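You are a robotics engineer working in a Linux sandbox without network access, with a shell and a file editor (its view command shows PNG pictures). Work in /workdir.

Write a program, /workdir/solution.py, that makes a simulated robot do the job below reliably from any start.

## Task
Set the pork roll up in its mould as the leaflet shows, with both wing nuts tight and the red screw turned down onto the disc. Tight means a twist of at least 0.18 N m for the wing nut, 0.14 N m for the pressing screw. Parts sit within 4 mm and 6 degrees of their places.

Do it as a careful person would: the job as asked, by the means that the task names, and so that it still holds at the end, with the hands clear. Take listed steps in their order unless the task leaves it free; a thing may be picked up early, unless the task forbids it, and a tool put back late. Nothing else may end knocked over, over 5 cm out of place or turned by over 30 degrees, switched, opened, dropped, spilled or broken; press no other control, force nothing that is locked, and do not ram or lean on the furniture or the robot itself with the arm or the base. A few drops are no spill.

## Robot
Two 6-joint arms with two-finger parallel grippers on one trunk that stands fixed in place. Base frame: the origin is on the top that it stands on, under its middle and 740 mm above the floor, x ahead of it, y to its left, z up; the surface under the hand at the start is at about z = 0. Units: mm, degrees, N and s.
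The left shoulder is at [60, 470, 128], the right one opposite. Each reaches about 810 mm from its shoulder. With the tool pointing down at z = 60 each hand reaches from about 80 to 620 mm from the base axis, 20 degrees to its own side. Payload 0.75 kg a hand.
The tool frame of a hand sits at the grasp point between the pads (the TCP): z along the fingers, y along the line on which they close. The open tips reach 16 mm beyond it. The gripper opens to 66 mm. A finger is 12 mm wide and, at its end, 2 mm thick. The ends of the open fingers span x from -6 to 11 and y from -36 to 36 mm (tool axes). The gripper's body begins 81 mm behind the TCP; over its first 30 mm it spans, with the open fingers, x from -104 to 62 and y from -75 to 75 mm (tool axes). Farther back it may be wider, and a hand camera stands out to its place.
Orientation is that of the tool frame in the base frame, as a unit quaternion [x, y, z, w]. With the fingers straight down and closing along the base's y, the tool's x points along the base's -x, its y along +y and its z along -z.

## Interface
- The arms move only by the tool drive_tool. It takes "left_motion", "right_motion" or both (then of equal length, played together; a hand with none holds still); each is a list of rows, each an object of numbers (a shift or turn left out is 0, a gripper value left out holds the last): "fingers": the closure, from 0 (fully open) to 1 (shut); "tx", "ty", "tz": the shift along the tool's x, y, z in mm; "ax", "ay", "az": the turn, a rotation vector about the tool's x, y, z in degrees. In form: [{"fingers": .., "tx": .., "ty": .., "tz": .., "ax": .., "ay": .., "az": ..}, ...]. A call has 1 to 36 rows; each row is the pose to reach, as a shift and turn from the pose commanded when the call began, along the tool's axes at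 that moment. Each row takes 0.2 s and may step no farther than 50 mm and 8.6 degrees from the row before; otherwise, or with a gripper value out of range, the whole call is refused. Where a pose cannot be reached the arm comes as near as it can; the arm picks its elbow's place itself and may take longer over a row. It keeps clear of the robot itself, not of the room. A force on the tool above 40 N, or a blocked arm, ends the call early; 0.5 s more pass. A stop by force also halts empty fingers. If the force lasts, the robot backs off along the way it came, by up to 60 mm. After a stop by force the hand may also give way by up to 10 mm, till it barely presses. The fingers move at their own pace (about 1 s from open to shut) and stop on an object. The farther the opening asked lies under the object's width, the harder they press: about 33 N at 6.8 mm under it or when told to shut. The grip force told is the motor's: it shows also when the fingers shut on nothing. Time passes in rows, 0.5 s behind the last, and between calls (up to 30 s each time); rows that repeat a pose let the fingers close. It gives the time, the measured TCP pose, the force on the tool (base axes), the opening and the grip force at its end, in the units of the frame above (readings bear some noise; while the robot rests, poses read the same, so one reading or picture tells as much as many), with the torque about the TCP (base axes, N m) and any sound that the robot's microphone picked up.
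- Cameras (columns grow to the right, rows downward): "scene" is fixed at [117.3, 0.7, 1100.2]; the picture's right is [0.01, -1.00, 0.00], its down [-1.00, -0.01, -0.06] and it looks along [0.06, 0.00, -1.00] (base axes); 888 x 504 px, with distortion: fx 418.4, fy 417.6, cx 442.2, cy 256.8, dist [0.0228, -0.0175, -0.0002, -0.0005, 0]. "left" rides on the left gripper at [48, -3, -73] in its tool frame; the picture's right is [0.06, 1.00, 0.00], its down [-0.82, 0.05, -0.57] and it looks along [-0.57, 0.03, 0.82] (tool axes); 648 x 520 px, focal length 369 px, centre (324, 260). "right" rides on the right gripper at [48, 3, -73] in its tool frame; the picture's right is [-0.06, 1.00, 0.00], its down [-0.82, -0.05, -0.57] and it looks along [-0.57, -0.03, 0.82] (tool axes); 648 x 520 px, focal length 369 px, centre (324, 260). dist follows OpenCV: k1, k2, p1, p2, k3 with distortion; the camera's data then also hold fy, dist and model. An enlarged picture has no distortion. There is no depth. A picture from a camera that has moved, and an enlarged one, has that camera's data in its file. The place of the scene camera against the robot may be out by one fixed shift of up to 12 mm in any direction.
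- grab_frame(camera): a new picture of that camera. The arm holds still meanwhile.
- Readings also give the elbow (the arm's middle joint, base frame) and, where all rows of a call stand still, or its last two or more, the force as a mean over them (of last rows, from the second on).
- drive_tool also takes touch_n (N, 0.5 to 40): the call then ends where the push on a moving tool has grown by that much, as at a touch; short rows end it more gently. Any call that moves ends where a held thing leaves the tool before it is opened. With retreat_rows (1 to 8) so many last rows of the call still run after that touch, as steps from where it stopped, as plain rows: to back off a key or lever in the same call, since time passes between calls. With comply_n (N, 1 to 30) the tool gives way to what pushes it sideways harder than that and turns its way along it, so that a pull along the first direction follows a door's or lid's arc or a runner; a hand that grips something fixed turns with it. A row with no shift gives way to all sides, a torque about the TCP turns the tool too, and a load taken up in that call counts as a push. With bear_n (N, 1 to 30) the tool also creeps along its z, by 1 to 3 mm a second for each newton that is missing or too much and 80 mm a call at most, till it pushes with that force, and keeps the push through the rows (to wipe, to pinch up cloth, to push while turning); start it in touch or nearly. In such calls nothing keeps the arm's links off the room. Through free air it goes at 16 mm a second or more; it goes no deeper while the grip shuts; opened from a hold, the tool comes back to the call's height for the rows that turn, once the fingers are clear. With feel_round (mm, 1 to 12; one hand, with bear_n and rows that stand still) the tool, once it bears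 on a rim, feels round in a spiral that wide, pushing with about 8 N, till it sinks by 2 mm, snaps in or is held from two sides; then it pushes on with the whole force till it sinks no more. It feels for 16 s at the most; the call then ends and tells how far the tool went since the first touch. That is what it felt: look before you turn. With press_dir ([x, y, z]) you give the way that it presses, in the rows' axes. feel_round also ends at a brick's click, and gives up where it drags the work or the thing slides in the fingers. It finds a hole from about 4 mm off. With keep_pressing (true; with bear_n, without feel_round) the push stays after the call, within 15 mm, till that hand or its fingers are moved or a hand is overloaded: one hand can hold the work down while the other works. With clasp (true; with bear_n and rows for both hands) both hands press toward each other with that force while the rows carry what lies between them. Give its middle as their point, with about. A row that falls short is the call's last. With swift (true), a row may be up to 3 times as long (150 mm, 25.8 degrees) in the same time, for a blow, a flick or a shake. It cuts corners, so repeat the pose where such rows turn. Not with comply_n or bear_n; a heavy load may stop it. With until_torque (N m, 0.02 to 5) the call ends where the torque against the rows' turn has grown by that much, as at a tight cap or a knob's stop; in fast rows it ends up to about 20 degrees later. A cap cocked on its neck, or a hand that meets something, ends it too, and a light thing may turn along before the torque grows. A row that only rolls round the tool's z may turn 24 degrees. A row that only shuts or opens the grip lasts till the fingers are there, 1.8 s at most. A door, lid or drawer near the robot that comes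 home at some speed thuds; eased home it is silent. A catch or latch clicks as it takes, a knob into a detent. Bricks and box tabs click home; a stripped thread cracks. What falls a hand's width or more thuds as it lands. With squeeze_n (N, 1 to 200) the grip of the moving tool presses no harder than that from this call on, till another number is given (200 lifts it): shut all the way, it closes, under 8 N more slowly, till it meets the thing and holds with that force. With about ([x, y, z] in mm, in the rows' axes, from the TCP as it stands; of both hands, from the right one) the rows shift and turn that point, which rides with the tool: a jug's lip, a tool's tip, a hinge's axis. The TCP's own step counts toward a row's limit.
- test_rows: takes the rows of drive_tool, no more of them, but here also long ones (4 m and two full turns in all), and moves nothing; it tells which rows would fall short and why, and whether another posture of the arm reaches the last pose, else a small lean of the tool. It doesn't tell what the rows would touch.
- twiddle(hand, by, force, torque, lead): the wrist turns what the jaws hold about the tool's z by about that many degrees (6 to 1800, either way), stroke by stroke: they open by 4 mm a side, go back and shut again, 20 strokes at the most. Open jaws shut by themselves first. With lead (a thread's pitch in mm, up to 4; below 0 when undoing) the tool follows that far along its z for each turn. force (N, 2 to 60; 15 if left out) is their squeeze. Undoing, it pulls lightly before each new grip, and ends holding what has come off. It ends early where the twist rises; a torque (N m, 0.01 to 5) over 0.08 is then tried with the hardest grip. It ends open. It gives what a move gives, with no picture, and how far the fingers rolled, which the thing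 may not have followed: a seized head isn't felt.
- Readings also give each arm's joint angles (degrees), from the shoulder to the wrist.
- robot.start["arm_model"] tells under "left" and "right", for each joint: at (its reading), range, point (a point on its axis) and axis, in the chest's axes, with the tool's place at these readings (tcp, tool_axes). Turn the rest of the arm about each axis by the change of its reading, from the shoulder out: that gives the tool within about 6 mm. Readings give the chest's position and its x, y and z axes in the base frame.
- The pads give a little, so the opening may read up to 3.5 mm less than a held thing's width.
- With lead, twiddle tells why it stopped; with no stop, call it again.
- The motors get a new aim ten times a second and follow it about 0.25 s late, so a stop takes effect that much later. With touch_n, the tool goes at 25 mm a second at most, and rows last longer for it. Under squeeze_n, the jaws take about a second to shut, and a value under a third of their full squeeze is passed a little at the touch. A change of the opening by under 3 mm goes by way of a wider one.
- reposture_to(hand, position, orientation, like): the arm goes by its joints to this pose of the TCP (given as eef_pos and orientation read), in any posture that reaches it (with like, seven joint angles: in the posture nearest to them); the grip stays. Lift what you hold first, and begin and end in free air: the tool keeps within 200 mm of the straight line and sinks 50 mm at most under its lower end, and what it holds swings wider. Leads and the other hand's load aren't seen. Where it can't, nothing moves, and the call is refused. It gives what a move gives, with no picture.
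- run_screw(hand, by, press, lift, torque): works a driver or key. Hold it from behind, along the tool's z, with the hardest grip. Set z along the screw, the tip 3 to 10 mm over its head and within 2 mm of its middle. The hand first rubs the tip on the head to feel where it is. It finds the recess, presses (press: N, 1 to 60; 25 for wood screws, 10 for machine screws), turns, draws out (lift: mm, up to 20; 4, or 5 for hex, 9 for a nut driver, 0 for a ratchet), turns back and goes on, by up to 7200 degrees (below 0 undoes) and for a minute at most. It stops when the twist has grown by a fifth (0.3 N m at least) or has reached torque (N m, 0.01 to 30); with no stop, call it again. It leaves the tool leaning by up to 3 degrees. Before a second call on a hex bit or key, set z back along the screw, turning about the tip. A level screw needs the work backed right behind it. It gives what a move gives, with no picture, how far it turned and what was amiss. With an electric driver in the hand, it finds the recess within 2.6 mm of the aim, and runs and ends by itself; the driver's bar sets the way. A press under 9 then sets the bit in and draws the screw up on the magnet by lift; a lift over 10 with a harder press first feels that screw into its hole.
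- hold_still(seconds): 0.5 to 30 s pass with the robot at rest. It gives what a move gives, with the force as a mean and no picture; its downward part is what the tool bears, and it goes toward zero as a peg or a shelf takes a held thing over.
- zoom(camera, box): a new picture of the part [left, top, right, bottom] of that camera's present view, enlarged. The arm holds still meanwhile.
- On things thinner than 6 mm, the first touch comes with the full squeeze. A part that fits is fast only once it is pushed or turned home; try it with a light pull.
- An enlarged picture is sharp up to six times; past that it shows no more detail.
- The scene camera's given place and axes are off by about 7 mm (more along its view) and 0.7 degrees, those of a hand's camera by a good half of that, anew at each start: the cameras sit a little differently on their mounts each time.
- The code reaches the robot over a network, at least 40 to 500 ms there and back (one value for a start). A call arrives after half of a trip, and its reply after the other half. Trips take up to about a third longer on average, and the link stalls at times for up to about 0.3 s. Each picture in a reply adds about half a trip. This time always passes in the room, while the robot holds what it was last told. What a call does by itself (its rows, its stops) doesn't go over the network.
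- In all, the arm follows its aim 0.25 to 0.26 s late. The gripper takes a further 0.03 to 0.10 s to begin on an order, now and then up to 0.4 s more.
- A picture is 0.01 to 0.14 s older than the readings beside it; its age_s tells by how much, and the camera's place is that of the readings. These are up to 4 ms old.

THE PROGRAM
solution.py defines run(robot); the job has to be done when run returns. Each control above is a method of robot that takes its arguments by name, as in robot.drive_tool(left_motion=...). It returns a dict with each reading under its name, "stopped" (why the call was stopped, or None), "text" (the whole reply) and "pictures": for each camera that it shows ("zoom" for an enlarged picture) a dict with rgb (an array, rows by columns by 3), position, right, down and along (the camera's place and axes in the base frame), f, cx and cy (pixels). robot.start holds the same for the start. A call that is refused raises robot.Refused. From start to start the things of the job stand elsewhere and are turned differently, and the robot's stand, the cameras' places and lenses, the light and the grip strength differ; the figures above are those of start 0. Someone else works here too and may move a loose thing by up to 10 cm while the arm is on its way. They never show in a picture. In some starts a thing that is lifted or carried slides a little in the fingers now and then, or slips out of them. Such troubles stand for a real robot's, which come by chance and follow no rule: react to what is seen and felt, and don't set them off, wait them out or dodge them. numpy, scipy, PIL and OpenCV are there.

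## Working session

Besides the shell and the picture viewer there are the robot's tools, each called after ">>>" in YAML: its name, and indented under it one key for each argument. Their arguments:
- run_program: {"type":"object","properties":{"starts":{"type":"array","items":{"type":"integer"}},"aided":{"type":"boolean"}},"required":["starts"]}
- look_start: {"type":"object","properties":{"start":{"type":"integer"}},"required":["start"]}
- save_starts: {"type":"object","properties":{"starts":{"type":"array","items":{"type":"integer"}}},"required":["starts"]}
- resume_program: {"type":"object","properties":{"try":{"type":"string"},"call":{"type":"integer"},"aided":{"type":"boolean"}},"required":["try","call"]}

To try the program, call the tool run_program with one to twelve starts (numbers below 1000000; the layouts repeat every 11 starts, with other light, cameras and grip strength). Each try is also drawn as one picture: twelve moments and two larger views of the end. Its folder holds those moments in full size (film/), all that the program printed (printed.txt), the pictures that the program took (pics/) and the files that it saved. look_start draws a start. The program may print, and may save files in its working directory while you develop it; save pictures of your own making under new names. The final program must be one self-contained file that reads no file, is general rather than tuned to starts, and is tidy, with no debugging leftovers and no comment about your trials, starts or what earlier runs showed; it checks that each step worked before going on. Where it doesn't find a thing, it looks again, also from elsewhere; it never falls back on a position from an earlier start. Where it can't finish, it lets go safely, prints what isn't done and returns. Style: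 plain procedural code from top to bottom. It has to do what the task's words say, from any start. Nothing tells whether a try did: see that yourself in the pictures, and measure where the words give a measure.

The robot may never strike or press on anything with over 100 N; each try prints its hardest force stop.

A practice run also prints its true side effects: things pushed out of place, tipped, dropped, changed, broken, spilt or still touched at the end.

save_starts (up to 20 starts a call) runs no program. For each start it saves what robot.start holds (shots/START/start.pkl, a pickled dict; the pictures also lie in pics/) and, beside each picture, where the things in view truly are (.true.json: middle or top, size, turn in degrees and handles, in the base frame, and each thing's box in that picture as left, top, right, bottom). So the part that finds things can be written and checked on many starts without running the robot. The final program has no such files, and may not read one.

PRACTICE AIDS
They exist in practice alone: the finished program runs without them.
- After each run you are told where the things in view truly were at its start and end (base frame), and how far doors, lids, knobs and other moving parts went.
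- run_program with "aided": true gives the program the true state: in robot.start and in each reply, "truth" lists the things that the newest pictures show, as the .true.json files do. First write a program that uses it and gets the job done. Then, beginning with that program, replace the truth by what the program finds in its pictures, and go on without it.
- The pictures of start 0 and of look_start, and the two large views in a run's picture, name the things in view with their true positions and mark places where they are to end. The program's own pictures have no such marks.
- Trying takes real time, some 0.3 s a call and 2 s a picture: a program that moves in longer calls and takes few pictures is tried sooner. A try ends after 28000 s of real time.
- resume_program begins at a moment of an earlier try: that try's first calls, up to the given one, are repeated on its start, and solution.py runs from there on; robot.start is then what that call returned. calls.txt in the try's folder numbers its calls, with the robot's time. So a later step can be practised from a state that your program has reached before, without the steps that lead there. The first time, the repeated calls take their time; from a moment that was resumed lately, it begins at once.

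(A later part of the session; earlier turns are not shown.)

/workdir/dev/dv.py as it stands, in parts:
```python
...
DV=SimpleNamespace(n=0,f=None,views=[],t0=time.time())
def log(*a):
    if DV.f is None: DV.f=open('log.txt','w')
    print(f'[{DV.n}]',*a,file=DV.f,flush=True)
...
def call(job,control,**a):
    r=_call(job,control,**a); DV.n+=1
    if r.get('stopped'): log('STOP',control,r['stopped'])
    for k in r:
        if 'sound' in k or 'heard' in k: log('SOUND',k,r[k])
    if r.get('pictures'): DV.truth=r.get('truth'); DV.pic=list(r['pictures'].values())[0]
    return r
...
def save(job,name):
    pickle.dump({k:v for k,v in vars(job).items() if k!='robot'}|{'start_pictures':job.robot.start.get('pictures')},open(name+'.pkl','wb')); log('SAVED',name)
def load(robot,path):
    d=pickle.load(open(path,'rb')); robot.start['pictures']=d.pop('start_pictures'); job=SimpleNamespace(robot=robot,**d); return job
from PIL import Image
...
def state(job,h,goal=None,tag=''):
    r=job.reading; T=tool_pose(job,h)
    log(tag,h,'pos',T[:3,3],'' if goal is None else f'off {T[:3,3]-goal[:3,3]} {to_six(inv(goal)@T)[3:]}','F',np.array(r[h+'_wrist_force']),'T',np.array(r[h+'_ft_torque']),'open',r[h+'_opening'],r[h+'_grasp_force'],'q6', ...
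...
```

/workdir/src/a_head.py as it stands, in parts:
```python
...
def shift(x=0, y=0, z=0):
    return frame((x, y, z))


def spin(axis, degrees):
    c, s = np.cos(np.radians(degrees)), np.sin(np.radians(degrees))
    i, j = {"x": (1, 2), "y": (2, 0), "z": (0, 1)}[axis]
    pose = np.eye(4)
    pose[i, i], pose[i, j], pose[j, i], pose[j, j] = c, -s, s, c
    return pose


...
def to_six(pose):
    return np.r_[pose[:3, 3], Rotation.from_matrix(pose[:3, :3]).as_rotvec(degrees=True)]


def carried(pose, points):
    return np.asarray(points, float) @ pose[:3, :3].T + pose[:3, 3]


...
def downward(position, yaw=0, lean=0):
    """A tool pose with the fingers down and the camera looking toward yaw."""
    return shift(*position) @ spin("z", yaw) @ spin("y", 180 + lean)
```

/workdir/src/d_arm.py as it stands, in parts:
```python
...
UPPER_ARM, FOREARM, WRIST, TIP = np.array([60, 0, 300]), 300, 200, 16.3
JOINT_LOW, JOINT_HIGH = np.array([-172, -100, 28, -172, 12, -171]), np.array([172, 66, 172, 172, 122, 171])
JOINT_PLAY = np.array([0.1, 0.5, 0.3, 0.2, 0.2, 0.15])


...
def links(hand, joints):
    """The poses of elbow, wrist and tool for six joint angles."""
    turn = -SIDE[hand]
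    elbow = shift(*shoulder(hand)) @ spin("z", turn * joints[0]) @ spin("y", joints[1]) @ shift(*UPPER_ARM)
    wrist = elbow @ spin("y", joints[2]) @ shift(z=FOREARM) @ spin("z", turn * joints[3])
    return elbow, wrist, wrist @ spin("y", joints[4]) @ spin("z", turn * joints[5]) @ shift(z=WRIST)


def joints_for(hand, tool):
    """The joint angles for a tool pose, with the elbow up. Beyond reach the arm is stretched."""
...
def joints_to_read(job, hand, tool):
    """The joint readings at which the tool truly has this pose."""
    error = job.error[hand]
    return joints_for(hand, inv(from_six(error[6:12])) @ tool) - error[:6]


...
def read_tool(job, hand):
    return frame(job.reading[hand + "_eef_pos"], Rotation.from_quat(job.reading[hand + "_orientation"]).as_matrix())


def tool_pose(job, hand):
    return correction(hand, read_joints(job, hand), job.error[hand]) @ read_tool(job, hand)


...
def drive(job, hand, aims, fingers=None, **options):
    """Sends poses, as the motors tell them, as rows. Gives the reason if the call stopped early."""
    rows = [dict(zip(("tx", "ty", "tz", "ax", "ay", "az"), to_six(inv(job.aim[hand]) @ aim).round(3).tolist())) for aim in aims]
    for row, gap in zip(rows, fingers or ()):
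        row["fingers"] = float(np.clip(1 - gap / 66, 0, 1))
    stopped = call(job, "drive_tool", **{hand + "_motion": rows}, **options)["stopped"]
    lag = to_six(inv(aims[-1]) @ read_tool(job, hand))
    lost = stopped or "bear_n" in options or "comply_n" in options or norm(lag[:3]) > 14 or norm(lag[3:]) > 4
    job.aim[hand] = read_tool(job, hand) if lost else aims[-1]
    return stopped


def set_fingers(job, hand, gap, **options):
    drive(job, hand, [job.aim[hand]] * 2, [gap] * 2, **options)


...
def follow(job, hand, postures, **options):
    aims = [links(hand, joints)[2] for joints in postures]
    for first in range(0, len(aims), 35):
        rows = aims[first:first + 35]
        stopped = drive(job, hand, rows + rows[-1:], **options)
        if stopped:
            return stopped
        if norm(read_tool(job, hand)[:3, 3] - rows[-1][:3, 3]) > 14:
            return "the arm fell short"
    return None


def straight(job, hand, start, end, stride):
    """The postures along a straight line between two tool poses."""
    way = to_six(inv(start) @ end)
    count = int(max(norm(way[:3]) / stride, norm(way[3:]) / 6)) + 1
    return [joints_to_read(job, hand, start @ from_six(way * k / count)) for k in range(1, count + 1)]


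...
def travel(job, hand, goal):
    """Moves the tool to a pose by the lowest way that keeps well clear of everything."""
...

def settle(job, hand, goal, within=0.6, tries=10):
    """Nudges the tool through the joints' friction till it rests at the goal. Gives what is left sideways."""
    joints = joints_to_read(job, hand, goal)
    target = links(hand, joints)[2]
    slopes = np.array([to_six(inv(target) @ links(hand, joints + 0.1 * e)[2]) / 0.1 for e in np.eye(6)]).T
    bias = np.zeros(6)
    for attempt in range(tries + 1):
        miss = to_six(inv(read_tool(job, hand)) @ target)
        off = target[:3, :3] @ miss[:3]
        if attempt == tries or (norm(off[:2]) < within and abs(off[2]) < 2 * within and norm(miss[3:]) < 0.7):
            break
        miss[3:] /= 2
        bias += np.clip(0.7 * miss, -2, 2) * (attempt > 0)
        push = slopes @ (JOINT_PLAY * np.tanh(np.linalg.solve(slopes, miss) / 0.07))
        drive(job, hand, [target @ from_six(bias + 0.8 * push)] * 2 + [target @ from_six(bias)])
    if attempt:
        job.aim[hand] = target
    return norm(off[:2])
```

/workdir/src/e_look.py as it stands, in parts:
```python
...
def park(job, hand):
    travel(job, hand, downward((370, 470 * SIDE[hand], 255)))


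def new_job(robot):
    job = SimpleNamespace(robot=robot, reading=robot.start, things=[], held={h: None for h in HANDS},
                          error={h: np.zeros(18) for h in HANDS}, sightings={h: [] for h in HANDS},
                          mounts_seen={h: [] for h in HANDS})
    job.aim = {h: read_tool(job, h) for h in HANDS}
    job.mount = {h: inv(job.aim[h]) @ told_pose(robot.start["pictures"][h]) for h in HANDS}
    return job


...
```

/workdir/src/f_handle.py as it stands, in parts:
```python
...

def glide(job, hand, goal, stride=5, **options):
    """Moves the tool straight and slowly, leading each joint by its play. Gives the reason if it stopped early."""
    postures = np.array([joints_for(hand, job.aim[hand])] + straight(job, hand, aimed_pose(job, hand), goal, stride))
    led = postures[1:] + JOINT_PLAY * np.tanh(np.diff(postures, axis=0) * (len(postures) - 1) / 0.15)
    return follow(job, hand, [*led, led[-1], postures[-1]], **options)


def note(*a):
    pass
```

```bash
cd /workdir; cat > dev/t11.py <<'E'
from dv import *
for s in (0,1,13):
    D=pickle.load(open(f'/workdir/runs/014_start{s}/D.pkl','rb'))
    if s==0: print(D[5]['text'])
    for d in D[2:]:
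        if s==0 and d['tag'].split()[0] in('near','far') or d['tag'].split()[1] in ('2','-2') and (s or 1):
            print(s,'%-12s'%d['tag'],d['cmd']-d['qik'],np.array(d['F']),np.array(d['T']))
E
cd dev; python3 t11.py
```

```text
clock: 11.2
left_eef_pos: [370.9, 471.8, 250.2]
left_orientation: [0.0, 1.0, -0.006, -0.007]
left_wrist_force: [5.0, 0.5, 1.4]
left_mean force: [4.4, -0.5, 1.56]
left_ft_torque: [0.07, 0.11, 0.02]
left_opening: 65.8
left_grasp_force: 0.1
left_joint angles: [-0.8, -8.6, 0.0, 95.5, 0.7, 93.9, -0.8]
left_elbow: [71.3, 471.4, 435.5]
right_eef_pos: [212.6, -365.9, 147.5]
right_orientation: [-0.16, 0.986, 0.034, 0.014]
right_wrist_force: [3.4, 1.7, 1.5]
right_mean force: [3.47, 1.04, 2.04]
right_ft_torque: [-0.16, 0.14, 0.04]
right_opening: 66.3
right_grasp_force: 0.1
right_joint angles: [31.0, -34.2, 0.0, 136.3, 3.2, 75.0, 11.8]
right_elbow: [-41.5, -533.6, 411.0]
right joints allow a turn about the tool's z of: [160.0, -180.0]
chest position: [-0.0, 0.0, 127.9]
chest axes: [[1.0, 0.0, 0.0], [0.0, 1.0, 0.0], [0.0, 0.0, 1.0]]
0 near arrive  [ 0.17  0.1  -0.04 -0.44  0.09  0.3 ] [3.4 1.7 2.1] [-0.04  0.23 -0.04]
0 near 1       [-0.16 -0.    0.14  0.    0.01  0.14] [2.5 1.3 1.7] [-0.1   0.06  0.04]
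0 near 2       [ 0.35 -0.08  0.25 -0.13 -0.25  0.51] [3.5 1.8 2.2] [-0.15  0.15  0.07]
0 near 2       [ 0.33 -0.07  0.23 -0.13 -0.24  0.5 ] [3.4 1.7 1.5] [-0.16  0.14  0.04]
0 near 2       [ 0.31 -0.05  0.2  -0.13 -0.23  0.48] [4.1 0.6 1.4] [-0.15  0.12  0.03]
0 near 1.5     [-0.06  0.38 -0.25 -0.27  0.17  0.16] [ 0.2  0.2 -1.9] [ 0.15 -0.17  0.01]
0 near 1       [-0.09  0.69 -0.7  -0.25  0.49  0.15] [-3.3 -1.1 -3.3] [ 0.19 -0.16 -0.05]
0 near 0.5     [ 0.06  0.86 -0.72 -0.22  0.55  0.33] [-2.6 -1.5 -2.8] [ 0.18 -0.15 -0.03]
0 near 0       [ 0.27  0.45 -0.38 -0.26  0.26  0.14] [-2.2 -1.2 -3. ] [ 0.14 -0.18  0.01]
0 near -0.5    [ 0.06  0.5  -0.48 -0.34  0.48  0.01] [-3.4 -1.3 -2.5] [ 0.15 -0.16  0.  ]
0 near -1      [ 0.31  0.73 -0.59 -0.53  0.57  0.59] [-3.7 -0.4 -2.4] [ 0.16 -0.16 -0.03]
0 near -1.5    [-0.03  0.52 -0.27 -0.4   0.12  0.21] [-3.1 -1.2 -3.4] [ 0.14 -0.15 -0.07]
0 near -2      [ 0.15  0.6  -0.36 -0.45  0.34  0.46] [-2.8 -1.1 -2.7] [ 0.16 -0.19 -0.01]
0 near -2      [ 0.12  0.68 -0.39 -0.42  0.4   0.42] [-2.2 -2.2 -1.4] [ 0.15 -0.15  0.  ]
0 near -1      [ 0.61 -0.3   0.54 -0.18 -0.36  0.59] [3.6 1.4 2.6] [-0.18  0.16  0.03]
0 near -0.5    [ 0.4  -0.37  0.5  -0.27 -0.14  0.33] [2.9 0.9 2.3] [-0.19  0.16  0.03]
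0 near 0       [ 0.85 -0.31  0.35 -0.26 -0.08  1.19] [4.1 1.4 2.8] [-0.14  0.17  0.02]
0 near 0.5     [ 0.42 -0.24  0.37 -0.02 -0.25  0.65] [3.7 1.1 1.8] [-0.13  0.15  0.03]
0 near 1       [ 0.54 -0.22  0.32  0.02 -0.21  0.59] [3.3 1.6 1.8] [-0.22  0.19  0.04]
0 mid 2        [ 0.06 -0.78  0.27  0.34 -0.41 -0.02] [5.9 5.5 0.9] [-0.21  0.07  0.02]
0 mid 2        [ 0.05 -0.77  0.26  0.34 -0.4  -0.04] [5.1 5.2 0.8] [-0.21  0.07  0.07]
0 mid 2        [ 0.05 -0.76  0.27  0.34 -0.42 -0.04] [ 4.5  3.4 -1. ] [-0.06 -0.05  0.  ]
0 mid -2       [-0.17  0.29 -0.17 -0.3   0.09  0.09] [-4.2 -3.5 -1.3] [ 0.17 -0.1  -0.06]
0 mid -2       [-0.17  0.26 -0.12 -0.3   0.06  0.09] [-5.5 -3.5 -2.4] [ 0.22 -0.13 -0.04]
0 post 2       [-0.26 -1.5   0.65  0.78 -0.49  0.02] [ 5.2 12.6  3.9] [-0.23 -0.01 -0.01]
0 post 2       [-0.26 -1.45  0.51  0.78 -0.41  0.01] [ 4.  10.5  4.2] [-0.24  0.01  0.01]
0 post 2       [-0.26 -1.46  0.54  0.78 -0.43  0.01] [ 4.  11.9  3.3] [-0.2  -0.01  0.04]
0 post -2      [-0.17  0.04  0.07  0.07 -0.08 -0.12] [ -5.  -10.2  -3.6] [ 0.25 -0.05  0.  ]
0 post -2      [-0.15 -0.06  0.21  0.11 -0.27 -0.09] [-3.7 -9.1 -3.8] [0.25 0.   0.04]
0 far arrive   [-0.1  -0.5   0.9   0.51 -1.28 -0.02] [-3.6 -9.2 -3.7] [-0.2   0.14 -0.01]
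0 far 1        [-0.21 -1.29  1.33  0.74 -1.    0.08] [3.5 8.4 3.6] [-0.24 -0.01  0.01]
0 far 2        [-0.25 -1.78  0.78  0.91 -0.9  -0.03] [3.3 9.7 1.5] [-0.14 -0.03  0.01]
0 far 2        [-0.26 -1.78  0.85  0.92 -0.97 -0.04] [3.5 7.8 1.4] [-0.13 -0.01 -0.01]
0 far 2        [-0.25 -1.63  0.6   0.9  -0.71 -0.03] [2.3 8.7 1.5] [-0.15 -0.08 -0.03]
0 far 1.5      [-0.4  -1.22  0.61  0.36 -0.76 -0.44] [-1.4 -4.1 -4.7] [ 0.25  0.03 -0.02]
0 far 1        [-0.51 -0.65  0.03  0.49 -0.22 -0.49] [-1.1 -1.3 -3.3] [ 0.19 -0.03  0.01]
0 far 0.5      [-0.28 -0.18  0.32  0.4  -0.44 -0.22] [-0.2 -1.8 -0.4] [-0.1   0.15  0.04]
0 far 0        [-0.28  0.09 -0.14  0.3  -0.21 -0.32] [ -3.3 -10.1  -3.3] [ 0.23 -0.04  0.  ]
0 far -0.5     [-0.18  0.28 -0.24  0.05 -0.16  0.09] [ -3.5 -11.2  -4.5] [ 0.22 -0.02  0.  ]
0 far -1       [-0.15  0.28 -0.28 -0.03 -0.04  0.03] [-3.5 -9.9 -5.5] [ 0.26 -0.02  0.04]
0 far -1.5     [-0.1   0.01 -0.01  0.36 -0.11 -0.05] [1.1 0.8 2.1] [-0.12  0.12  0.01]
0 far -2       [-0.27  0.23 -0.2   0.34 -0.03 -0.28] [ -4.8 -10.9  -4.7] [0.24 0.   0.02]
0 far -2       [-0.27  0.19 -0.13  0.34 -0.06 -0.27] [-4.3 -9.9 -4.4] [ 0.22 -0.02  0.03]
0 far -1       [-0.09 -0.83  0.91  0.77 -0.96  0.28] [2.3 6.  2.9] [-0.2   0.03 -0.02]
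0 far -0.5     [-0.07 -1.29  0.55  0.51 -0.71  0.26] [4.3 9.9 3. ] [-0.23  0.05  0.01]
0 far 0        [-0.15 -1.43  0.36  0.78 -0.42  0.03] [ 4.7 14.   3.3] [-0.22  0.01 -0.02]
0 far 0.5      [-0.03 -1.53  0.41  0.47 -0.57  0.08] [ 4.8 11.9  3.1] [-0.21 -0.03  0.01]
0 far 1        [-0.19 -1.38  0.25  0.83 -0.33 -0.11] [ 3.3 11.5  2.1] [-0.16 -0.07  0.03]
1 near 2       [ 0.41 -0.11  0.23 -0.39 -0.21  0.28] [3.2 1.8 3. ] [-0.18  0.18  0.05]
1 near 2       [ 0.58  0.1   0.07 -0.57 -0.08  0.38] [3.7 1.5 2.4] [-0.14  0.1   0.01]
1 near 2       [ 0.54  0.13  0.01 -0.57 -0.05  0.35] [2.8 1.7 1.5] [-0.14  0.13  0.06]
1 near -2      [ 0.82  0.69 -0.95 -1.07  0.7   1.12] [-3.3 -0.8 -2.8] [ 0.15 -0.17  0.01]
1 near -2      [ 0.85  0.66 -0.9  -1.07  0.67  1.15] [-3.2 -1.1 -2.6] [ 0.18 -0.16 -0.01]
1 mid 2        [ 0.31 -0.73  0.41 -0.32 -0.33  0.24] [5.8 6.1 0.2] [-0.17  0.09  0.02]
1 mid 2        [ 0.28 -0.63  0.34 -0.27 -0.25  0.2 ] [5.5 5.1 0.5] [-0.18  0.1   0.02]
1 mid 2        [ 0.29 -0.61  0.32 -0.27 -0.24  0.21] [6.  5.7 0.6] [-0.13  0.1   0.03]
1 mid -2       [ 0.32  0.46 -0.41 -0.91  0.15  0.19] [-4.9 -3.7 -1.9] [ 0.17 -0.13 -0.02]
1 mid -2       [ 0.25  0.49 -0.42 -0.77  0.2   0.09] [-5.3 -3.9 -2.1] [ 0.19 -0.13 -0.01]
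1 post 2       [-0.   -1.28  0.54  0.31 -0.27  0.12] [3.4 9.4 2.8] [-0.14 -0.02  0.02]
1 post 2       [-0.01 -1.28  0.6   0.31 -0.33  0.1 ] [2.8 8.9 1.4] [-0.09 -0.06 -0.04]
1 post 2       [-0.   -1.14  0.4   0.29 -0.11  0.11] [3.1 8.  1.1] [-0.11 -0.02  0.  ]
1 post -2      [-0.19  0.54 -0.61 -0.01  0.43 -0.08] [-4.5 -9.5 -3.4] [0.19 0.   0.  ]
1 post -2      [-0.18  0.52 -0.59 -0.01  0.42 -0.07] [-3.7 -8.8 -3.1] [0.18 0.03 0.03]
1 far 2        [-0.15 -1.48  0.77  0.44 -0.52 -0.21] [ 5.  15.   4.7] [-0.21 -0.01 -0.01]
1 far 2        [-0.15 -1.45  0.77  0.44 -0.54 -0.22] [ 3.1 13.5  4.4] [-0.22 -0.03 -0.01]
1 far 2        [-0.15 -1.43  0.75  0.44 -0.54 -0.21] [ 3.  11.8  3.4] [-0.21 -0.02  0.  ]
1 far -2       [-0.28  0.39  0.08 -0.    0.03 -0.41] [-4.1 -5.6 -1.7] [ 0.22 -0.01  0.04]
1 far -2       [-0.23  0.13  0.42 -0.03 -0.31 -0.42] [-1.9 -4.2 -1.2] [ 0.13  0.06 -0.01]
13 near 2       [ 0.56  0.09  0.08 -0.27  0.04  0.64] [4.1 2.1 2.4] [-0.19  0.12  0.05]
13 near 2       [ 0.61  0.16  0.01 -0.38  0.07  0.71] [2.1 2.  2.8] [-0.14  0.13  0.04]
13 near 2       [ 0.59  0.18 -0.02 -0.38  0.08  0.7 ] [3.1 1.2 1.6] [-0.11  0.16  0.05]
13 near -2      [ 0.4   0.69 -0.84 -0.61  0.56  0.51] [-2.3 -2.2 -3.8] [ 0.15 -0.15  0.01]
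13 near -2      [ 0.39  0.67 -0.79 -0.62  0.52  0.5 ] [-3.5 -1.3 -1.6] [ 0.15 -0.14  0.05]
13 mid 2        [ 0.16 -0.52  0.17  0.1   0.04  0.14] [6.2 5.7 1.2] [-0.19  0.08  0.06]
13 mid 2        [ 0.15 -0.51  0.16  0.1   0.04  0.13] [5.5 4.8 0.6] [-0.19  0.08  0.04]
13 mid 2        [ 0.15 -0.48  0.12  0.1   0.05  0.13] [5.4 5.1 0.3] [-0.15  0.09  0.02]
13 mid -2       [ 0.12  0.55 -0.47 -0.44  0.06  0.3 ] [-5.7 -5.7 -2.5] [ 0.17 -0.08  0.  ]
13 mid -2       [ 0.12  0.53 -0.42 -0.44  0.04  0.3 ] [-4.5 -4.2 -1.9] [ 0.12 -0.07  0.  ]
13 post 2       [-0.25 -1.29  0.48  0.53 -0.48 -0.27] [ 3.7 11.7  2.8] [-0.13 -0.05 -0.01]
13 post 2       [-0.24 -1.12  0.21  0.51 -0.22 -0.25] [ 3.7 10.9  1.4] [-0.13 -0.03  0.01]
13 post 2       [-0.24 -1.09  0.2   0.51 -0.24 -0.26] [3.5 9.5 2.8] [-0.1  -0.04  0.  ]
13 post -2      [-0.26  0.08  0.06  0.08  0.13 -0.38] [-2.1 -5.4 -2.8] [ 0.1   0.05 -0.02]
13 post -2      [-0.26  0.08  0.06  0.08  0.13 -0.38] [-2.9 -4.1 -2.9] [0.1  0.06 0.01]
13 far 2        [-0.29 -1.39  0.62  0.61 -0.44 -0.18] [ 2.8 11.9  3.3] [-0.17 -0.03 -0.01]
13 far 2        [-0.29 -1.39  0.65  0.61 -0.46 -0.18] [ 3.4 11.5  2.8] [-0.18 -0.02  0.01]
13 far 2        [-0.33 -1.27  0.48  0.69 -0.31 -0.21] [ 3.8 10.7  3.5] [-0.15 -0.04 -0.02]
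13 far -2       [-0.26  0.58 -0.59  0.08  0.46 -0.31] [-3.7 -8.9 -3.5] [0.23 0.04 0.  ]
13 far -2       [-0.28  0.55 -0.56  0.17  0.4  -0.16] [ -3.7 -10.7  -4.2] [ 0.18 -0.04  0.01]
```

```bash
cd /workdir; cat > dev/t11.py <<'E'
from dv import *
for s in (0,13):
    D=pickle.load(open(f'/workdir/runs/014_start{s}/D.pkl','rb'))
    for d in D[2:]:
        if d['tag'].split()[0] in(('near','post') if s==0 else ('post',)):
            A=links('right',d['cmd'])[2]; B=links('right',d['qik'])[2]
            print(s,'%-12s'%d['tag'],d['cmd']-d['q'],d['q']-d['qik'],to_six(inv(A)@B))
E
cd dev; python3 t11.py
```

```text
0 near arrive  [ 0.16 -0.    0.05 -0.5   0.15  0.36] [ 0.01  0.1  -0.09  0.06 -0.06 -0.06] [ 0.07  0.98 -0.1  -0.45 -0.08 -0.04]
0 near 1       [-0.04 -0.1   0.25 -0.1  -0.05  0.26] [-0.12  0.1  -0.11  0.1   0.06 -0.11] [-0.58  0.66 -0.69 -0.03 -0.14 -0.31]
0 near 2       [ 0.36 -0.2   0.25 -0.2  -0.25  0.56] [-0.01  0.12  0.01  0.07 -0.01 -0.05] [-0.55 -0.5  -1.08 -0.09  0.08 -0.14]
0 near 2       [ 0.36 -0.1   0.25 -0.2  -0.25  0.56] [-0.03  0.04 -0.02  0.07  0.01 -0.06] [-0.46 -0.47 -0.98 -0.09  0.08 -0.14]
0 near 2       [ 0.36 -0.1   0.25 -0.2  -0.25  0.56] [-0.05  0.05 -0.05  0.07  0.02 -0.08] [-0.36 -0.45 -0.88 -0.09  0.08 -0.14]
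0 near 1.5     [-0.04  0.3  -0.25 -0.25  0.2   0.21] [-0.02  0.09 -0.   -0.02 -0.04 -0.05] [ 0.92  0.93  0.05 -0.32 -0.24 -0.16]
0 near 1       [-0.14  0.6  -0.65 -0.3   0.45  0.16] [ 0.05  0.09 -0.05  0.05  0.04 -0.01] [ 1.96  0.73  1.36 -0.33 -0.43 -0.18]
0 near 0.5     [ 0.16  0.7  -0.65 -0.35  0.5   0.51] [-0.1   0.16 -0.07  0.13  0.05 -0.17] [ 1.79  0.22  0.95 -0.33 -0.64 -0.23]
0 near 0       [ 0.26  0.4  -0.35 -0.2   0.25  0.06] [ 0.01  0.06 -0.03 -0.06  0.    0.08] [ 1.02 -0.16  0.5  -0.3  -0.29  0.19]
0 near -0.5    [ 0.06  0.4  -0.45 -0.35  0.5   0.11] [ 0.    0.1  -0.03  0.01 -0.03 -0.1 ] [ 0.86  0.87  0.88 -0.41 -0.44  0.12]
0 near -1      [ 0.16  0.6  -0.55 -0.4   0.55  0.36] [ 0.15  0.13 -0.03 -0.13  0.02  0.23] [ 1.11  0.7   0.71 -0.61 -0.63 -0.18]
0 near -1.5    [-0.04  0.4  -0.25 -0.35  0.1   0.21] [ 0.02  0.12 -0.02 -0.05  0.01  0.  ] [ 1.25  1.33 -0.24 -0.44 -0.31 -0.15]
0 near -2      [ 0.16  0.5  -0.35 -0.4   0.45  0.46] [-0.    0.1  -0.   -0.05 -0.11  0.01] [ 0.86  0.97 -0.03 -0.51 -0.52 -0.23]
0 near -2      [ 0.16  0.5  -0.35 -0.4   0.35  0.46] [-0.04  0.19 -0.04 -0.02  0.04 -0.03] [ 0.87  0.96 -0.13 -0.48 -0.64 -0.22]
0 near -1      [ 0.56 -0.4   0.55 -0.1  -0.35  0.56] [ 0.05  0.1  -0.   -0.08 -0.01  0.03] [-1.45 -1.22 -1.79 -0.18  0.15  0.06]
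0 near -0.5    [ 0.36 -0.5   0.55 -0.25 -0.2   0.31] [ 0.04  0.13 -0.05 -0.02  0.06  0.03] [-1.96 -0.11 -1.34 -0.26  0.05  0.12]
0 near 0       [ 0.76 -0.4   0.45 -0.2  -0.15  1.06] [ 0.09  0.09 -0.09 -0.06  0.07  0.13] [-1.76 -1.6  -0.8  -0.25  0.07 -0.28]
0 near 0.5     [ 0.46 -0.3   0.45 -0.05 -0.3   0.71] [-0.03  0.06 -0.08  0.03  0.04 -0.06] [-1.15 -1.1  -1.14  0.01  0.12 -0.22]
0 near 1       [ 0.56 -0.3   0.35 -0.   -0.15  0.66] [-0.02  0.08 -0.03  0.02 -0.07 -0.07] [-1.19 -1.55 -0.95  0.05  0.1  -0.06]
0 post arrive  [-0.33  0.07 -0.1   0.6  -0.07 -0.13] [-0.03  0.04 -0.02  0.01 -0.05  0.01] [ 0.91  0.93 -0.3   0.6   0.13 -0.14]
0 post 1       [-0.13 -0.93  0.4   0.8  -0.27 -0.03] [-0.04  0.09 -0.12  0.08  0.04 -0.16] [-1.17 -1.71  5.75  0.9   0.75  0.15]
0 post 2       [-0.23 -1.53  0.7   0.8  -0.47  0.17] [-0.03  0.03 -0.05 -0.02 -0.03 -0.16] [-1.87 -0.93  9.68  0.84  1.31 -0.14]
0 post 2       [-0.23 -1.53  0.5   0.8  -0.37  0.17] [-0.04  0.08  0.01 -0.02 -0.04 -0.16] [-1.73 -0.9   9.98  0.84  1.31 -0.14]
0 post 2       [-0.23 -1.43  0.5   0.8  -0.37  0.07] [-0.04 -0.02  0.04 -0.02 -0.06 -0.06] [-1.73 -0.89  9.88  0.84  1.31 -0.14]
0 post 1.5     [-0.33 -0.93 -0.1   0.25  0.28 -0.18] [-0.01  0.13 -0.11  0.03  0.07 -0.1 ] [-1.49  1.68  8.1   0.29  0.65  0.01]
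0 post 1       [-0.33 -0.43  0.    0.2  -0.17 -0.23] [ 0.01  0.12 -0.06 -0.01 -0.01 -0.06] [0.47 1.99 3.1  0.2  0.56 0.  ]
0 post 0.5     [-0.33  0.07 -0.1   0.45  0.08 -0.28] [ 0.04  0.16 -0.18 -0.   -0.01  0.02] [ 0.86  0.85 -0.5   0.44 -0.03  0.04]
0 post 0       [-0.13 -0.23  0.5   0.1  -0.57 -0.13] [ 0.02  0.09 -0.02  0.03  0.   -0.13] [ 0.5   0.44 -1.3   0.13  0.22  0.17]
0 post -0.5    [-0.23  0.07  0.1   0.25 -0.22 -0.28] [-0.04  0.11 -0.06  0.06  0.04 -0.08] [ 0.77  1.22 -1.76  0.31 -0.05  0.14]
0 post -1      [-0.23  0.27 -0.4   0.2   0.23 -0.03] [ 0.02  0.04  0.05  0.02 -0.08 -0.07] [ 0.82  0.96 -0.86  0.23 -0.11 -0.06]
0 post -1.5    [-0.23  0.27 -0.5   0.35  0.28 -0.08] [ 0.01  0.14 -0.16 -0.01  0.05  0.04] [ 1.16  0.64 -0.09  0.35 -0.07 -0.12]
0 post -2      [-0.13 -0.03  0.    0.    0.03 -0.03] [-0.04  0.07  0.07  0.07 -0.11 -0.1 ] [ 0.11  1.19 -0.78  0.08 -0.04 -0.03]
0 post -2      [-0.13 -0.13  0.3   0.1  -0.27 -0.03] [-0.02  0.08 -0.09  0.01 -0.01 -0.06] [ 0.31  0.9  -0.65  0.11  0.12 -0.03]
0 post -1      [-0.03 -1.13  0.6   0.5  -0.47  0.17] [-0.02  0.1  -0.08  0.03  0.08 -0.06] [-1.63 -1.3   6.03  0.5   0.9  -0.07]
0 post -0.5    [-0.13 -1.63  0.8   0.65 -0.62  0.22] [ 0.03  0.09 -0.03  0.05 -0.05 -0.09] [-2.01 -1.46  9.14  0.68  1.45 -0.12]
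0 post 0       [-0.13 -1.83  1.    0.8  -0.77  0.27] [ 0.06  0.1   0.01 -0.01 -0.01 -0.07] [-2.48 -2.13  9.6   0.79  1.5  -0.14]
0 post 0.5     [-0.13 -1.53  0.7   0.75 -0.52  0.22] [-0.03  0.08 -0.13  0.02  0.08 -0.05] [-2.03 -1.4   9.51  0.78  1.31 -0.21]
0 post 1       [-0.03 -1.63  0.6   0.6  -0.67 -0.03] [-0.04  0.09 -0.06  0.09  0.04 -0.09] [-1.34 -2.04 10.44  0.74  1.61  0.17]
13 post arrive  [-0.13  0.27 -0.4   0.2   0.23 -0.03] [-0.02  0.19 -0.2   0.03  0.03 -0.1 ] [ 1.36  0.42 -0.8   0.22 -0.13  0.02]
13 post 1       [-0.13 -0.73  0.2   0.5  -0.17  0.17] [-0.05  0.09 -0.07  0.03  0.01 -0.01] [-0.66 -0.39  4.87  0.54  0.66 -0.26]
13 post 2       [-0.23 -1.33  0.5   0.5  -0.37 -0.13] [-0.02  0.04 -0.03  0.03 -0.11 -0.14] [-1.16 -0.12  8.79  0.59  1.27  0.12]
13 post 2       [-0.23 -1.33  0.5   0.5  -0.37 -0.13] [-0.01  0.21 -0.29  0.01  0.15 -0.12] [-1.08 -0.15  8.68  0.56  1.11  0.11]
13 post 2       [-0.23 -1.33  0.4   0.5  -0.37 -0.13] [-0.02  0.24 -0.2   0.01  0.13 -0.13] [-0.95 -0.08  8.48  0.56  1.11  0.11]
13 post 1.5     [-0.43 -0.73 -0.1   0.25  0.28 -0.58] [ 0.01  0.16 -0.17  0.01  0.08 -0.04] [-1.02  2.5   6.51  0.26  0.49  0.26]
13 post 1       [-0.33 -0.23 -0.3   0.3   0.03 -0.13] [-0.    0.04  0.01  0.05 -0.09 -0.05] [ 0.82  1.52  3.18  0.35  0.53 -0.1 ]
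13 post 0.5     [-0.13  0.27 -0.3   0.15 -0.02 -0.08] [ 0.03  0.12 -0.11 -0.03  0.   -0.04] [ 1.74  0.39 -1.21  0.12  0.03  0.04]
13 post 0       [-0.23  0.17 -0.1   0.1   0.03 -0.13] [ 0.04  0.1  -0.05 -0.03 -0.06 -0.07] [ 0.88  1.37 -1.5   0.06 -0.1   0.02]
13 post -0.5    [-0.23  0.17 -0.3  -0.05  0.18 -0.18] [-0.02  0.14 -0.16  0.01  0.11  0.03] [ 0.62  2.26 -0.28 -0.04 -0.15 -0.12]
13 post -1      [-0.23  0.27 -0.4   0.1   0.43 -0.13] [ 0.03  0.15 -0.15 -0.01  0.03 -0.06] [ 0.43  1.33 -0.78  0.1  -0.34  0.  ]
13 post -1.5    [-0.23 -0.23  0.6   0.15 -0.52 -0.18] [-0.03  0.22 -0.21 -0.03  0.08 -0.08] [ 0.5   1.72 -1.96  0.12  0.06  0.04]
13 post -2      [-0.23  0.07  0.1   0.1   0.13 -0.33] [-0.04  0.02 -0.04 -0.02  0.   -0.05] [-0.56  1.88 -1.15  0.11 -0.29  0.14]
13 post -2      [-0.23 -0.03  0.1   0.1   0.13 -0.33] [-0.04  0.12 -0.04 -0.02  0.   -0.05] [-0.56  1.88 -1.15  0.11 -0.29  0.14]
13 post -1      [-0.03 -1.03  0.9   0.5  -0.47  0.17] [-0.02  0.16 -0.18 -0.04  0.05  0.02] [-1.77 -1.06  3.72  0.44  0.58 -0.16]
13 post -0.5    [-0.03 -1.53  0.8   0.35 -0.22  0.32] [-0.03  0.22 -0.27 -0.    0.06 -0.15] [-2.84 -0.59  8.42  0.34  0.94 -0.18]
13 post 0       [-0.13 -1.33  0.4   0.4   0.03  0.17] [ 0.06  0.06 -0.02 -0.06 -0.07  0.06] [-2.73 -0.62  8.9   0.34  0.92 -0.24]
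13 post 0.5     [-0.13 -1.63  0.8   0.45 -0.52  0.22] [ 0.03  0.21 -0.16 -0.03  0.09 -0.04] [-2.19 -0.68  8.92  0.43  1.21 -0.21]
13 post 1       [-0.03 -1.43  0.6   0.3  -0.37  0.27] [ 0.07  0.17 -0.2  -0.04  0.18 -0.02] [-2.14 -1.46  8.78  0.29  1.04 -0.15]
```

```bash
cd /workdir; python3 - <<'E'
s=open('src/d_arm.py').read()
a=s.index('def settle(')
s=s[:a]+'''def play(joints):
    """How far each joint trails its command, by friction."""
    return np.array([0.1, 0.55 + joints[1] / 130, 0.4, 0.25, 0.3, 0.1])


def glide(job, hand, goal, stride=4, **options):
    """Moves the tool straight and slowly, leading each joint by its play. Gives the reason if it stopped early."""
    now = joints_for(hand, read_tool(job, hand))
    way = np.array(straight(job, hand, tool_pose(job, hand), goal, stride))
    way += now - joints_to_read(job, hand, tool_pose(job, hand))
    lead, width = joints_for(hand, job.aim[hand]) - now, play(now)
    middle = np.clip(job.sag[hand], lead - width, lead + width)
    sense = np.tanh(((way[-1] - now) / 0.08) ** 3)
    way += lead + abs(sense) * (middle - lead) + sense * width
    stopped = follow(job, hand, way, **options)
    end = joints_for(hand, read_tool(job, hand))
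    lead = joints_for(hand, job.aim[hand]) - end
    job.sag[hand] = np.where(abs(sense) > 0.9, lead - sense * width, middle)
    return stopped


def settle(job, hand, goal, within=0.7, point=(0, 0, TIP), tries=8):
    """Nudges the tool till a point of it rests at its goal. Gives what is left sideways."""
    for attempt in range(tries + 1):
        tool = tool_pose(job, hand)
        off, turn = carried(goal, point) - carried(tool, point), norm(to_six(inv(tool) @ goal)[3:])
        if attempt == tries or (norm(off[:2]) < within * (1 + attempt / 8) and abs(off[2]) < 1.5 and turn < 1):
            return norm(off[:2])
        glide(job, hand, shift(z=-off[2] * (abs(off[2]) < 1.2)) @ goal, 2.5)
'''
s=s.replace('JOINT_PLAY = np.array([0.1, 0.5, 0.3, 0.2, 0.2, 0.15])\n','')
s=s.replace('''    lag = to_six(inv(aims[-1]) @ read_tool(job, hand))
    lost = stopped or "bear_n" in options or "comply_n" in options or norm(lag[:3]) > 14 or norm(lag[3:]) > 4
''','''    lost = stopped or "bear_n" in options or "comply_n" in options
''').replace("rows[-1][:3, 3]) > 14:","rows[-1][:3, 3]) > 40:")
open('src/d_arm.py','w').write(s)
s=open('src/f_handle.py').read()
a=s.index('def glide('); b=s.index('def note(')
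open('src/f_handle.py','w').write(s[:a]+s[b:])
s=open('src/e_look.py').read()
s=s.replace("mounts_seen={h: [] for h in HANDS})","mounts_seen={h: [] for h in HANDS}, sag={h: np.zeros(6) for h in HANDS})")
open('src/e_look.py','w').write(s)
s=open('dev/dv.py').read()
s=s.replace("job=SimpleNamespace(robot=robot,**d); return job","job=SimpleNamespace(robot=robot,**d); job.sag=getattr(job,'sag',{h:np.zeros(6) for h in HANDS}); return job")
open('dev/dv.py','w').write(s)
E
cat > solution.py <<'E'
exec(open('/workdir/dev/ex1.py').read())
def run(robot):
    job=new_job(robot); h='right'; rng=np.random.default_rng(0)
    for hh in HANDS: park(job,hh)
    for name,g in (('near',downward((220,-380,150),20)),('mid',downward((330,-200,150),45)),('post',downward((240,-16,205),68)),('far',downward((240,40,205),70,-12))):
        for k in range(2):
            travel(job,h,shift(*rng.normal(size=2)*20,45)@g); travel(job,h,shift(*rng.normal(size=2),15)@g)
            offs=[]
            for i in range(5):
                off=carried(tool_pose(job,h),(0,0,TIP))-carried(g,(0,0,TIP))
                glide(job,h,shift(z=off[2]*(abs(off[2])<1.2))@g,2.5); offs.append(carried(tool_pose(job,h),(0,0,TIP))-carried(g,(0,0,TIP)))
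            G=shift(z=-6)@g; glide(job,h,G,2); offs.append(carried(tool_pose(job,h),(0,0,TIP))-carried(G,(0,0,TIP)))
            log(name,' | '.join('%.1f %+.1f'%(norm(o[:2]),o[2]) for o in offs))
E
```

```text
(no output)
```

>>> run_program:
  starts: [0,1]

```text
start 0: the program ran to its end; ended at 99 s after 66 calls; force stops 0; side effects: none; picture: runs/015_start0/film.png
truly, at the start (base frame, mm): mould tube middle [361.0, 149.0, 55.0], turned -126.0 degrees; wrapped pork roll middle [143.0, 337.0, 50.0], turned -74.0 degrees; pressing disc middle [248.0, 297.0, 13.0], turned -60.0 degrees; mould crossbar middle [333.0, -76.0, 5.0], turned -85.0 degrees; wing nut middle [251.0, -142.0, 12.0], turned -112.0 degrees; wing nut middle [162.0, -237.0, 12.0], turned -79.0 degrees; pressing screw middle [193.0, -375.0, 44.0], turned -128.0 degrees; mould base middle [240.0, 40.0, 83.0], turned -90.0 degrees; screw block middle [193.0, -375.0, 18.0], turned -128.0 degrees; leaflet middle [706.0, -51.0, 133.0], turned -91.0 degrees
truly, at the end (base frame, mm): mould tube middle [361.0, 149.0, 55.0], turned -126.0 degrees; wrapped pork roll middle [143.0, 337.0, 50.0], turned -74.0 degrees; pressing disc middle [248.0, 297.0, 13.0], turned -60.0 degrees; mould crossbar middle [333.0, -76.0, 5.0], turned -85.0 degrees; pressing screw middle [193.0, -375.0, 44.0], turned -128.0 degrees; mould base middle [240.0, 40.0, 83.0], turned -90.0 degrees

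start 1: the program ran to its end; ended at 104 s after 66 calls; force stops 0; side effects: none; picture: runs/015_start1/film.png
truly, at the start (base frame, mm): mould tube middle [127.0, 236.0, 55.0], turned -84.0 degrees; wrapped pork roll middle [349.0, 295.0, 50.0], turned -63.0 degrees; pressing disc middle [217.0, 463.0, 13.0], turned -72.0 degrees; mould crossbar middle [91.0, -161.0, 5.0], turned -64.0 degrees; wing nut middle [243.0, -140.0, 12.0], turned -104.0 degrees; wing nut middle [215.0, -222.0, 12.0], turned -91.0 degrees; pressing screw middle [366.0, -249.0, 44.0], turned -112.0 degrees; mould base middle [240.0, 40.0, 83.0], turned -90.0 degrees; screw block middle [366.0, -249.0, 18.0], turned -112.0 degrees; leaflet middle [711.0, 171.0, 133.0], turned -91.0 degrees
truly, at the end (base frame, mm): mould tube middle [127.0, 236.0, 55.0], turned -84.0 degrees; wrapped pork roll middle [349.0, 295.0, 50.0], turned -63.0 degrees; pressing disc middle [217.0, 463.0, 13.0], turned -72.0 degrees; mould crossbar middle [91.0, -161.0, 5.0], turned -64.0 degrees; wing nut middle [215.0, -222.0, 12.0], turned -91.0 degrees; pressing screw middle [366.0, -249.0, 44.0], turned -112.0 degrees; mould base middle [240.0, 40.0, 83.0], turned -90.0 degrees; screw block middle [366.0, -249.0, 18.0], turned -112.0 degrees
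```

```bash
cd /workdir; cat runs/015*/log.txt
```

```text
[10] near 0.5 -1.8 | 0.1 +0.9 | 0.4 +0.8 | 0.1 +0.5 | 0.1 +0.4 | 0.9 +0.4
[18] near 0.4 +1.2 | 0.3 +0.2 | 0.8 -0.6 | 0.4 -1.0 | 0.7 -1.3 | 1.5 -0.5
[26] mid 0.8 -2.2 | 1.8 +0.3 | 0.7 +0.1 | 1.5 +0.7 | 0.5 +1.0 | 0.7 -0.4
[34] mid 0.3 -0.5 | 0.4 -0.7 | 1.1 -2.1 | 1.8 -0.5 | 0.4 -1.0 | 0.3 -0.5
[42] post 1.6 -12.8 | 0.5 +2.4 | 0.3 -1.8 | 0.8 +0.8 | 0.7 +0.6 | 1.5 -0.5
[50] post 1.3 -0.1 | 1.3 +0.1 | 1.6 +0.4 | 1.4 +2.8 | 1.7 -2.5 | 0.5 -0.6
[58] far 1.2 +0.6 | 0.4 +1.8 | 1.4 -0.7 | 0.8 -0.8 | 0.4 -1.1 | 0.8 -0.4
[66] far 1.3 -0.5 | 0.5 -0.7 | 0.8 +0.1 | 0.6 +0.9 | 0.4 -0.3 | 0.4 -0.5
[10] near 0.4 -3.0 | 1.6 +0.1 | 0.5 +1.0 | 0.7 +1.2 | 1.0 -0.5 | 0.6 +0.4
[18] near 1.2 -2.2 | 1.5 +0.4 | 0.8 +0.6 | 0.7 +0.9 | 0.8 +1.4 | 1.0 -0.5
[26] mid 1.6 -0.8 | 0.9 -1.0 | 0.7 -1.3 | 1.6 -0.7 | 0.7 +0.6 | 1.5 -2.1
[34] mid 2.2 +2.3 | 0.8 -0.7 | 0.2 -0.4 | 1.2 -1.2 | 0.4 -1.1 | 1.2 +0.2
[42] post 1.7 -2.2 | 1.6 -1.9 | 1.1 +2.7 | 0.5 -1.0 | 0.4 -0.5 | 1.2 +0.3
[50] post 0.9 -0.2 | 0.7 -0.7 | 1.8 +0.8 | 0.7 +1.2 | 1.9 -1.2 | 1.1 +0.5
[58] far 1.0 -0.4 | 0.7 +0.0 | 2.6 -1.2 | 2.0 +1.6 | 1.8 +1.3 | 1.2 -0.2
[66] far 0.9 -1.1 | 0.6 -0.7 | 3.2 -0.2 | 1.9 +0.0 | 2.2 +1.2 | 1.3 -1.3
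```

```bash
cd /workdir; cat >> dev/dv.py <<'E'
def tr(job,h,names=('wing nut',),near=(240,40),rad=90):
    call(job,'grab_frame',camera='scene' if h is None else h)
    return [(t['name'][-5:],t['centre'],t['yaw'],t['tilt']) for t in DV.truth or [] if t['name'] in names and norm(np.subtract(t['centre'][:2],near))<rad]
E
cat > solution.py <<'E'
exec(open('/workdir/dev/ex1.py').read())
def roll(job,h,by,dz=0,**o):
    n=int(np.ceil(abs(by)/23)); a=job.aim[h]
    return drive(job,h,[a@shift(z=dz*k/n)@spin('z',by*k/n) for k in range(1,n+1)],**o)
def run(robot):
    job=load(robot,'/workdir/runs/013_start0/nut_on.pkl'); h='right'
    state(job,h,None,'start'); log(tr(job,h))
    for i in range(4):
        roll(job,h,42); state(job,h,None,'rolled'); log(tr(job,h))
    for s in range(3):
        set_fingers(job,h,50); state(job,h,None,'open'); log(tr(job,h))
        roll(job,h,-180); state(job,h,None,'back'); log(tr(job,h))
        set_fingers(job,h,0); state(job,h,None,'shut'); log(tr(job,h))
        roll(job,h,180); state(job,h,None,'rolled'); log(tr(job,h))
    log(job.reading['text']); save(job,'nut2')
E
```

```text
(no output)
```

>>> resume_program:
  try: "013_start0"
  call: 184
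  aided: true

```text
start 0: the program ran to its end; ended at 357 s after 33 calls; force stops 0; side effects: gio nut1 is still touched; picture: runs/016_start0/film.png
truly, at the start (base frame, mm): mould tube middle [361.0, 149.0, 55.0], turned -126.0 degrees; wrapped pork roll middle [143.0, 337.0, 50.0], turned -74.0 degrees; pressing disc middle [248.0, 297.0, 13.0], turned -60.0 degrees; mould crossbar middle [333.0, -76.0, 5.0], turned -85.0 degrees; wing nut middle [251.0, -142.0, 12.0], turned -112.0 degrees; wing nut middle [162.0, -237.0, 12.0], turned -79.0 degrees; pressing screw middle [193.0, -375.0, 44.0], turned -128.0 degrees; mould base middle [240.0, 40.0, 83.0], turned -90.0 degrees; screw block middle [193.0, -375.0, 18.0], turned -128.0 degrees; leaflet middle [706.0, -51.0, 133.0], turned -91.0 degrees
truly, at the end (base frame, mm): mould tube middle [240.0, 39.0, 70.0], turned -163.0 degrees; wrapped pork roll middle [241.0, 40.0, 65.0], turned -105.0 degrees; pressing disc middle [241.0, 39.0, 128.0], turned -102.0 degrees; mould crossbar middle [340.0, 33.0, 5.0], turned -84.0 degrees; wing nut middle [240.0, -16.0, 174.0], turned 108.0 degrees; wing nut middle [162.0, -237.0, 12.0], turned -79.0 degrees; pressing screw middle [193.0, -375.0, 44.0], turned -128.0 degrees; mould base middle [240.0, 40.0, 83.0], turned -90.0 degrees; screw block middle [193.0, -375.0, 18.0], turned -128.0 degrees
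```

```bash
cd /workdir; cat runs/016*/log.txt | grep -v '^left'
```

```text
[0] start right pos [240.26 -16.65 187.13]  F [-1.1 -2.1 -1.6] T [ 0.18 -0.02  0.01] open 17.0 33.4 q6 -5.5
[1] [('g nut', [240.0, -16.0, 177.0], 79.0, 0)]
[2] rolled right pos [240.06 -16.46 186.82]  F [0.2 0.7 0.1] T [-0.1   0.18  0.05] open 16.5 32.8 q6 35.7
[3] [('g nut', [240.0, -16.0, 176.0], 38.0, 0)]
[4] rolled right pos [240.17 -16.14 186.72]  F [-2.9 -7.  -6.1] T [ 0.39 -0.04  0.04] open 16.5 33.1 q6 77.7
[5] [('g nut', [240.0, -16.0, 176.0], -4.0, 0)]
[6] rolled right pos [240.37 -15.84 186.62]  F [2.6 7.5 5.7] T [-0.22  0.24  0.04] open 16.5 32.6 q6 119.7
[7] [('g nut', [240.0, -16.0, 176.0], -46.0, 0)]
[8] rolled right pos [240.67 -15.74 186.52]  F [0.7 4.2 0.3] T [-0.15  0.26  0.02] open 16.5 33.0 q6 161.6
[9] [('g nut', [240.0, -16.0, 176.0], -87.0, 0)]
[10] open right pos [240.78 -15.94 186.43]  F [1.  2.  0.4] T [0.14 0.   0.01] open 49.8 0.0 q6 162.0
[11] [('g nut', [240.0, -16.0, 176.0], -87.0, 0)]
[12] back right pos [239.96 -16.94 186.83]  F [-2.5 -6.6 -2.7] T [ 0.24 -0.01 -0.01] open 49.8 0.0 q6 -17.4
[13] [('g nut', [240.0, -16.0, 176.0], -87.0, 0)]
[14] shut right pos [240.55 -16.94 188.13]  F [-3.  -7.5 -0.5] T [ 0.22 -0.13 -0.02] open 16.8 33.0 q6 -17.5
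[15] [('g nut', [240.0, -16.0, 176.0], -87.0, 0)]
[16] rolled right pos [240.47 -15.84 187.62]  F [2.4 6.4 4.7] T [-0.19  0.29  0.03] open 16.8 32.6 q6 161.6
[17] [('g nut', [240.0, -16.0, 175.0], 95.0, 0)]
[18] open right pos [240.37 -16.04 187.33]  F [1.3 4.3 2.6] T [-0.03  0.08  0.  ] open 49.9 0.1 q6 162.1
[19] [('g nut', [240.0, -16.0, 175.0], 95.0, 0)]
[20] back right pos [240.47 -16.53 186.93]  F [0.6 0.8 0.8] T [ 0.16 -0.01  0.01] open 49.9 0.1 q6 -17.2
[21] [('g nut', [240.0, -16.0, 175.0], 95.0, 0)]
[22] shut right pos [240.66 -16.55 186.93]  F [-0.9 -0.9 -0.4] T [ 0.08  0.03 -0.04] open 16.7 32.4 q6 -17.4
[23] [('g nut', [240.0, -16.0, 175.0], 95.0, 0)]
[24] rolled right pos [240.67 -16.06 186.42]  F [3.2 6.  6.6] T [-0.12  0.2   0.02] open 16.5 32.8 q6 161.9
[25] [('g nut', [240.0, -16.0, 175.0], -82.0, 0)]
[26] open right pos [240.67 -15.96 186.52]  F [-2.2 -4.9 -2.2] T [ 0.2  -0.02  0.  ] open 49.5 0.1 q6 162.0
[27] [('g nut', [240.0, -16.0, 175.0], -82.0, 0)]
[28] back right pos [240.17 -16.86 186.83]  F [-1.8 -3.9 -2. ] T [ 0.18 -0.06  0.02] open 49.5 0.1 q6 -17.5
[29] [('g nut', [240.0, -16.0, 175.0], -82.0, 0)]
[30] shut right pos [240.27 -17.16 186.83]  F [-1.1 -0.3  0.2] T [ 0.12 -0.09 -0.02] open 16.4 33.4 q6 -17.6
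[31] [('g nut', [240.0, -16.0, 175.0], -81.0, 0)]
[32] rolled right pos [240.87 -15.36 186.12]  F [3.4 8.5 3.5] T [-0.28  0.    0.06] open 15.7 32.8 q6 161.8
[33] [('g nut', [240.0, -16.0, 174.0], 108.0, 0)]
[33] clock: 356.4
right_eef_pos: [240.2, -15.4, 188.1]
right_orientation: [0.729, 0.685, -0.005, -0.004]
right_wrist_force: [3.4, 8.5, 3.5]
right_ft_torque: [-0.28, 0.0, 0.06]
right_opening: 15.7
right_grasp_force: 32.8
right_joint angles: [68.1, 27.3, 0.0, 58.7, 0.6, 94.2, 161.8]
right_elbow: [132.1, -294.0, 366.7]
right joints allow a turn about the tool's z of: [10.0, -330.0]
chest position: [-0.0, 0.0, 127.9]
chest axes: [[1.0, 0.0, 0.0], [0.0, 1.0, 0.0], [0.0, 0.0, 1.0]]
[33] SAVED nut2
```

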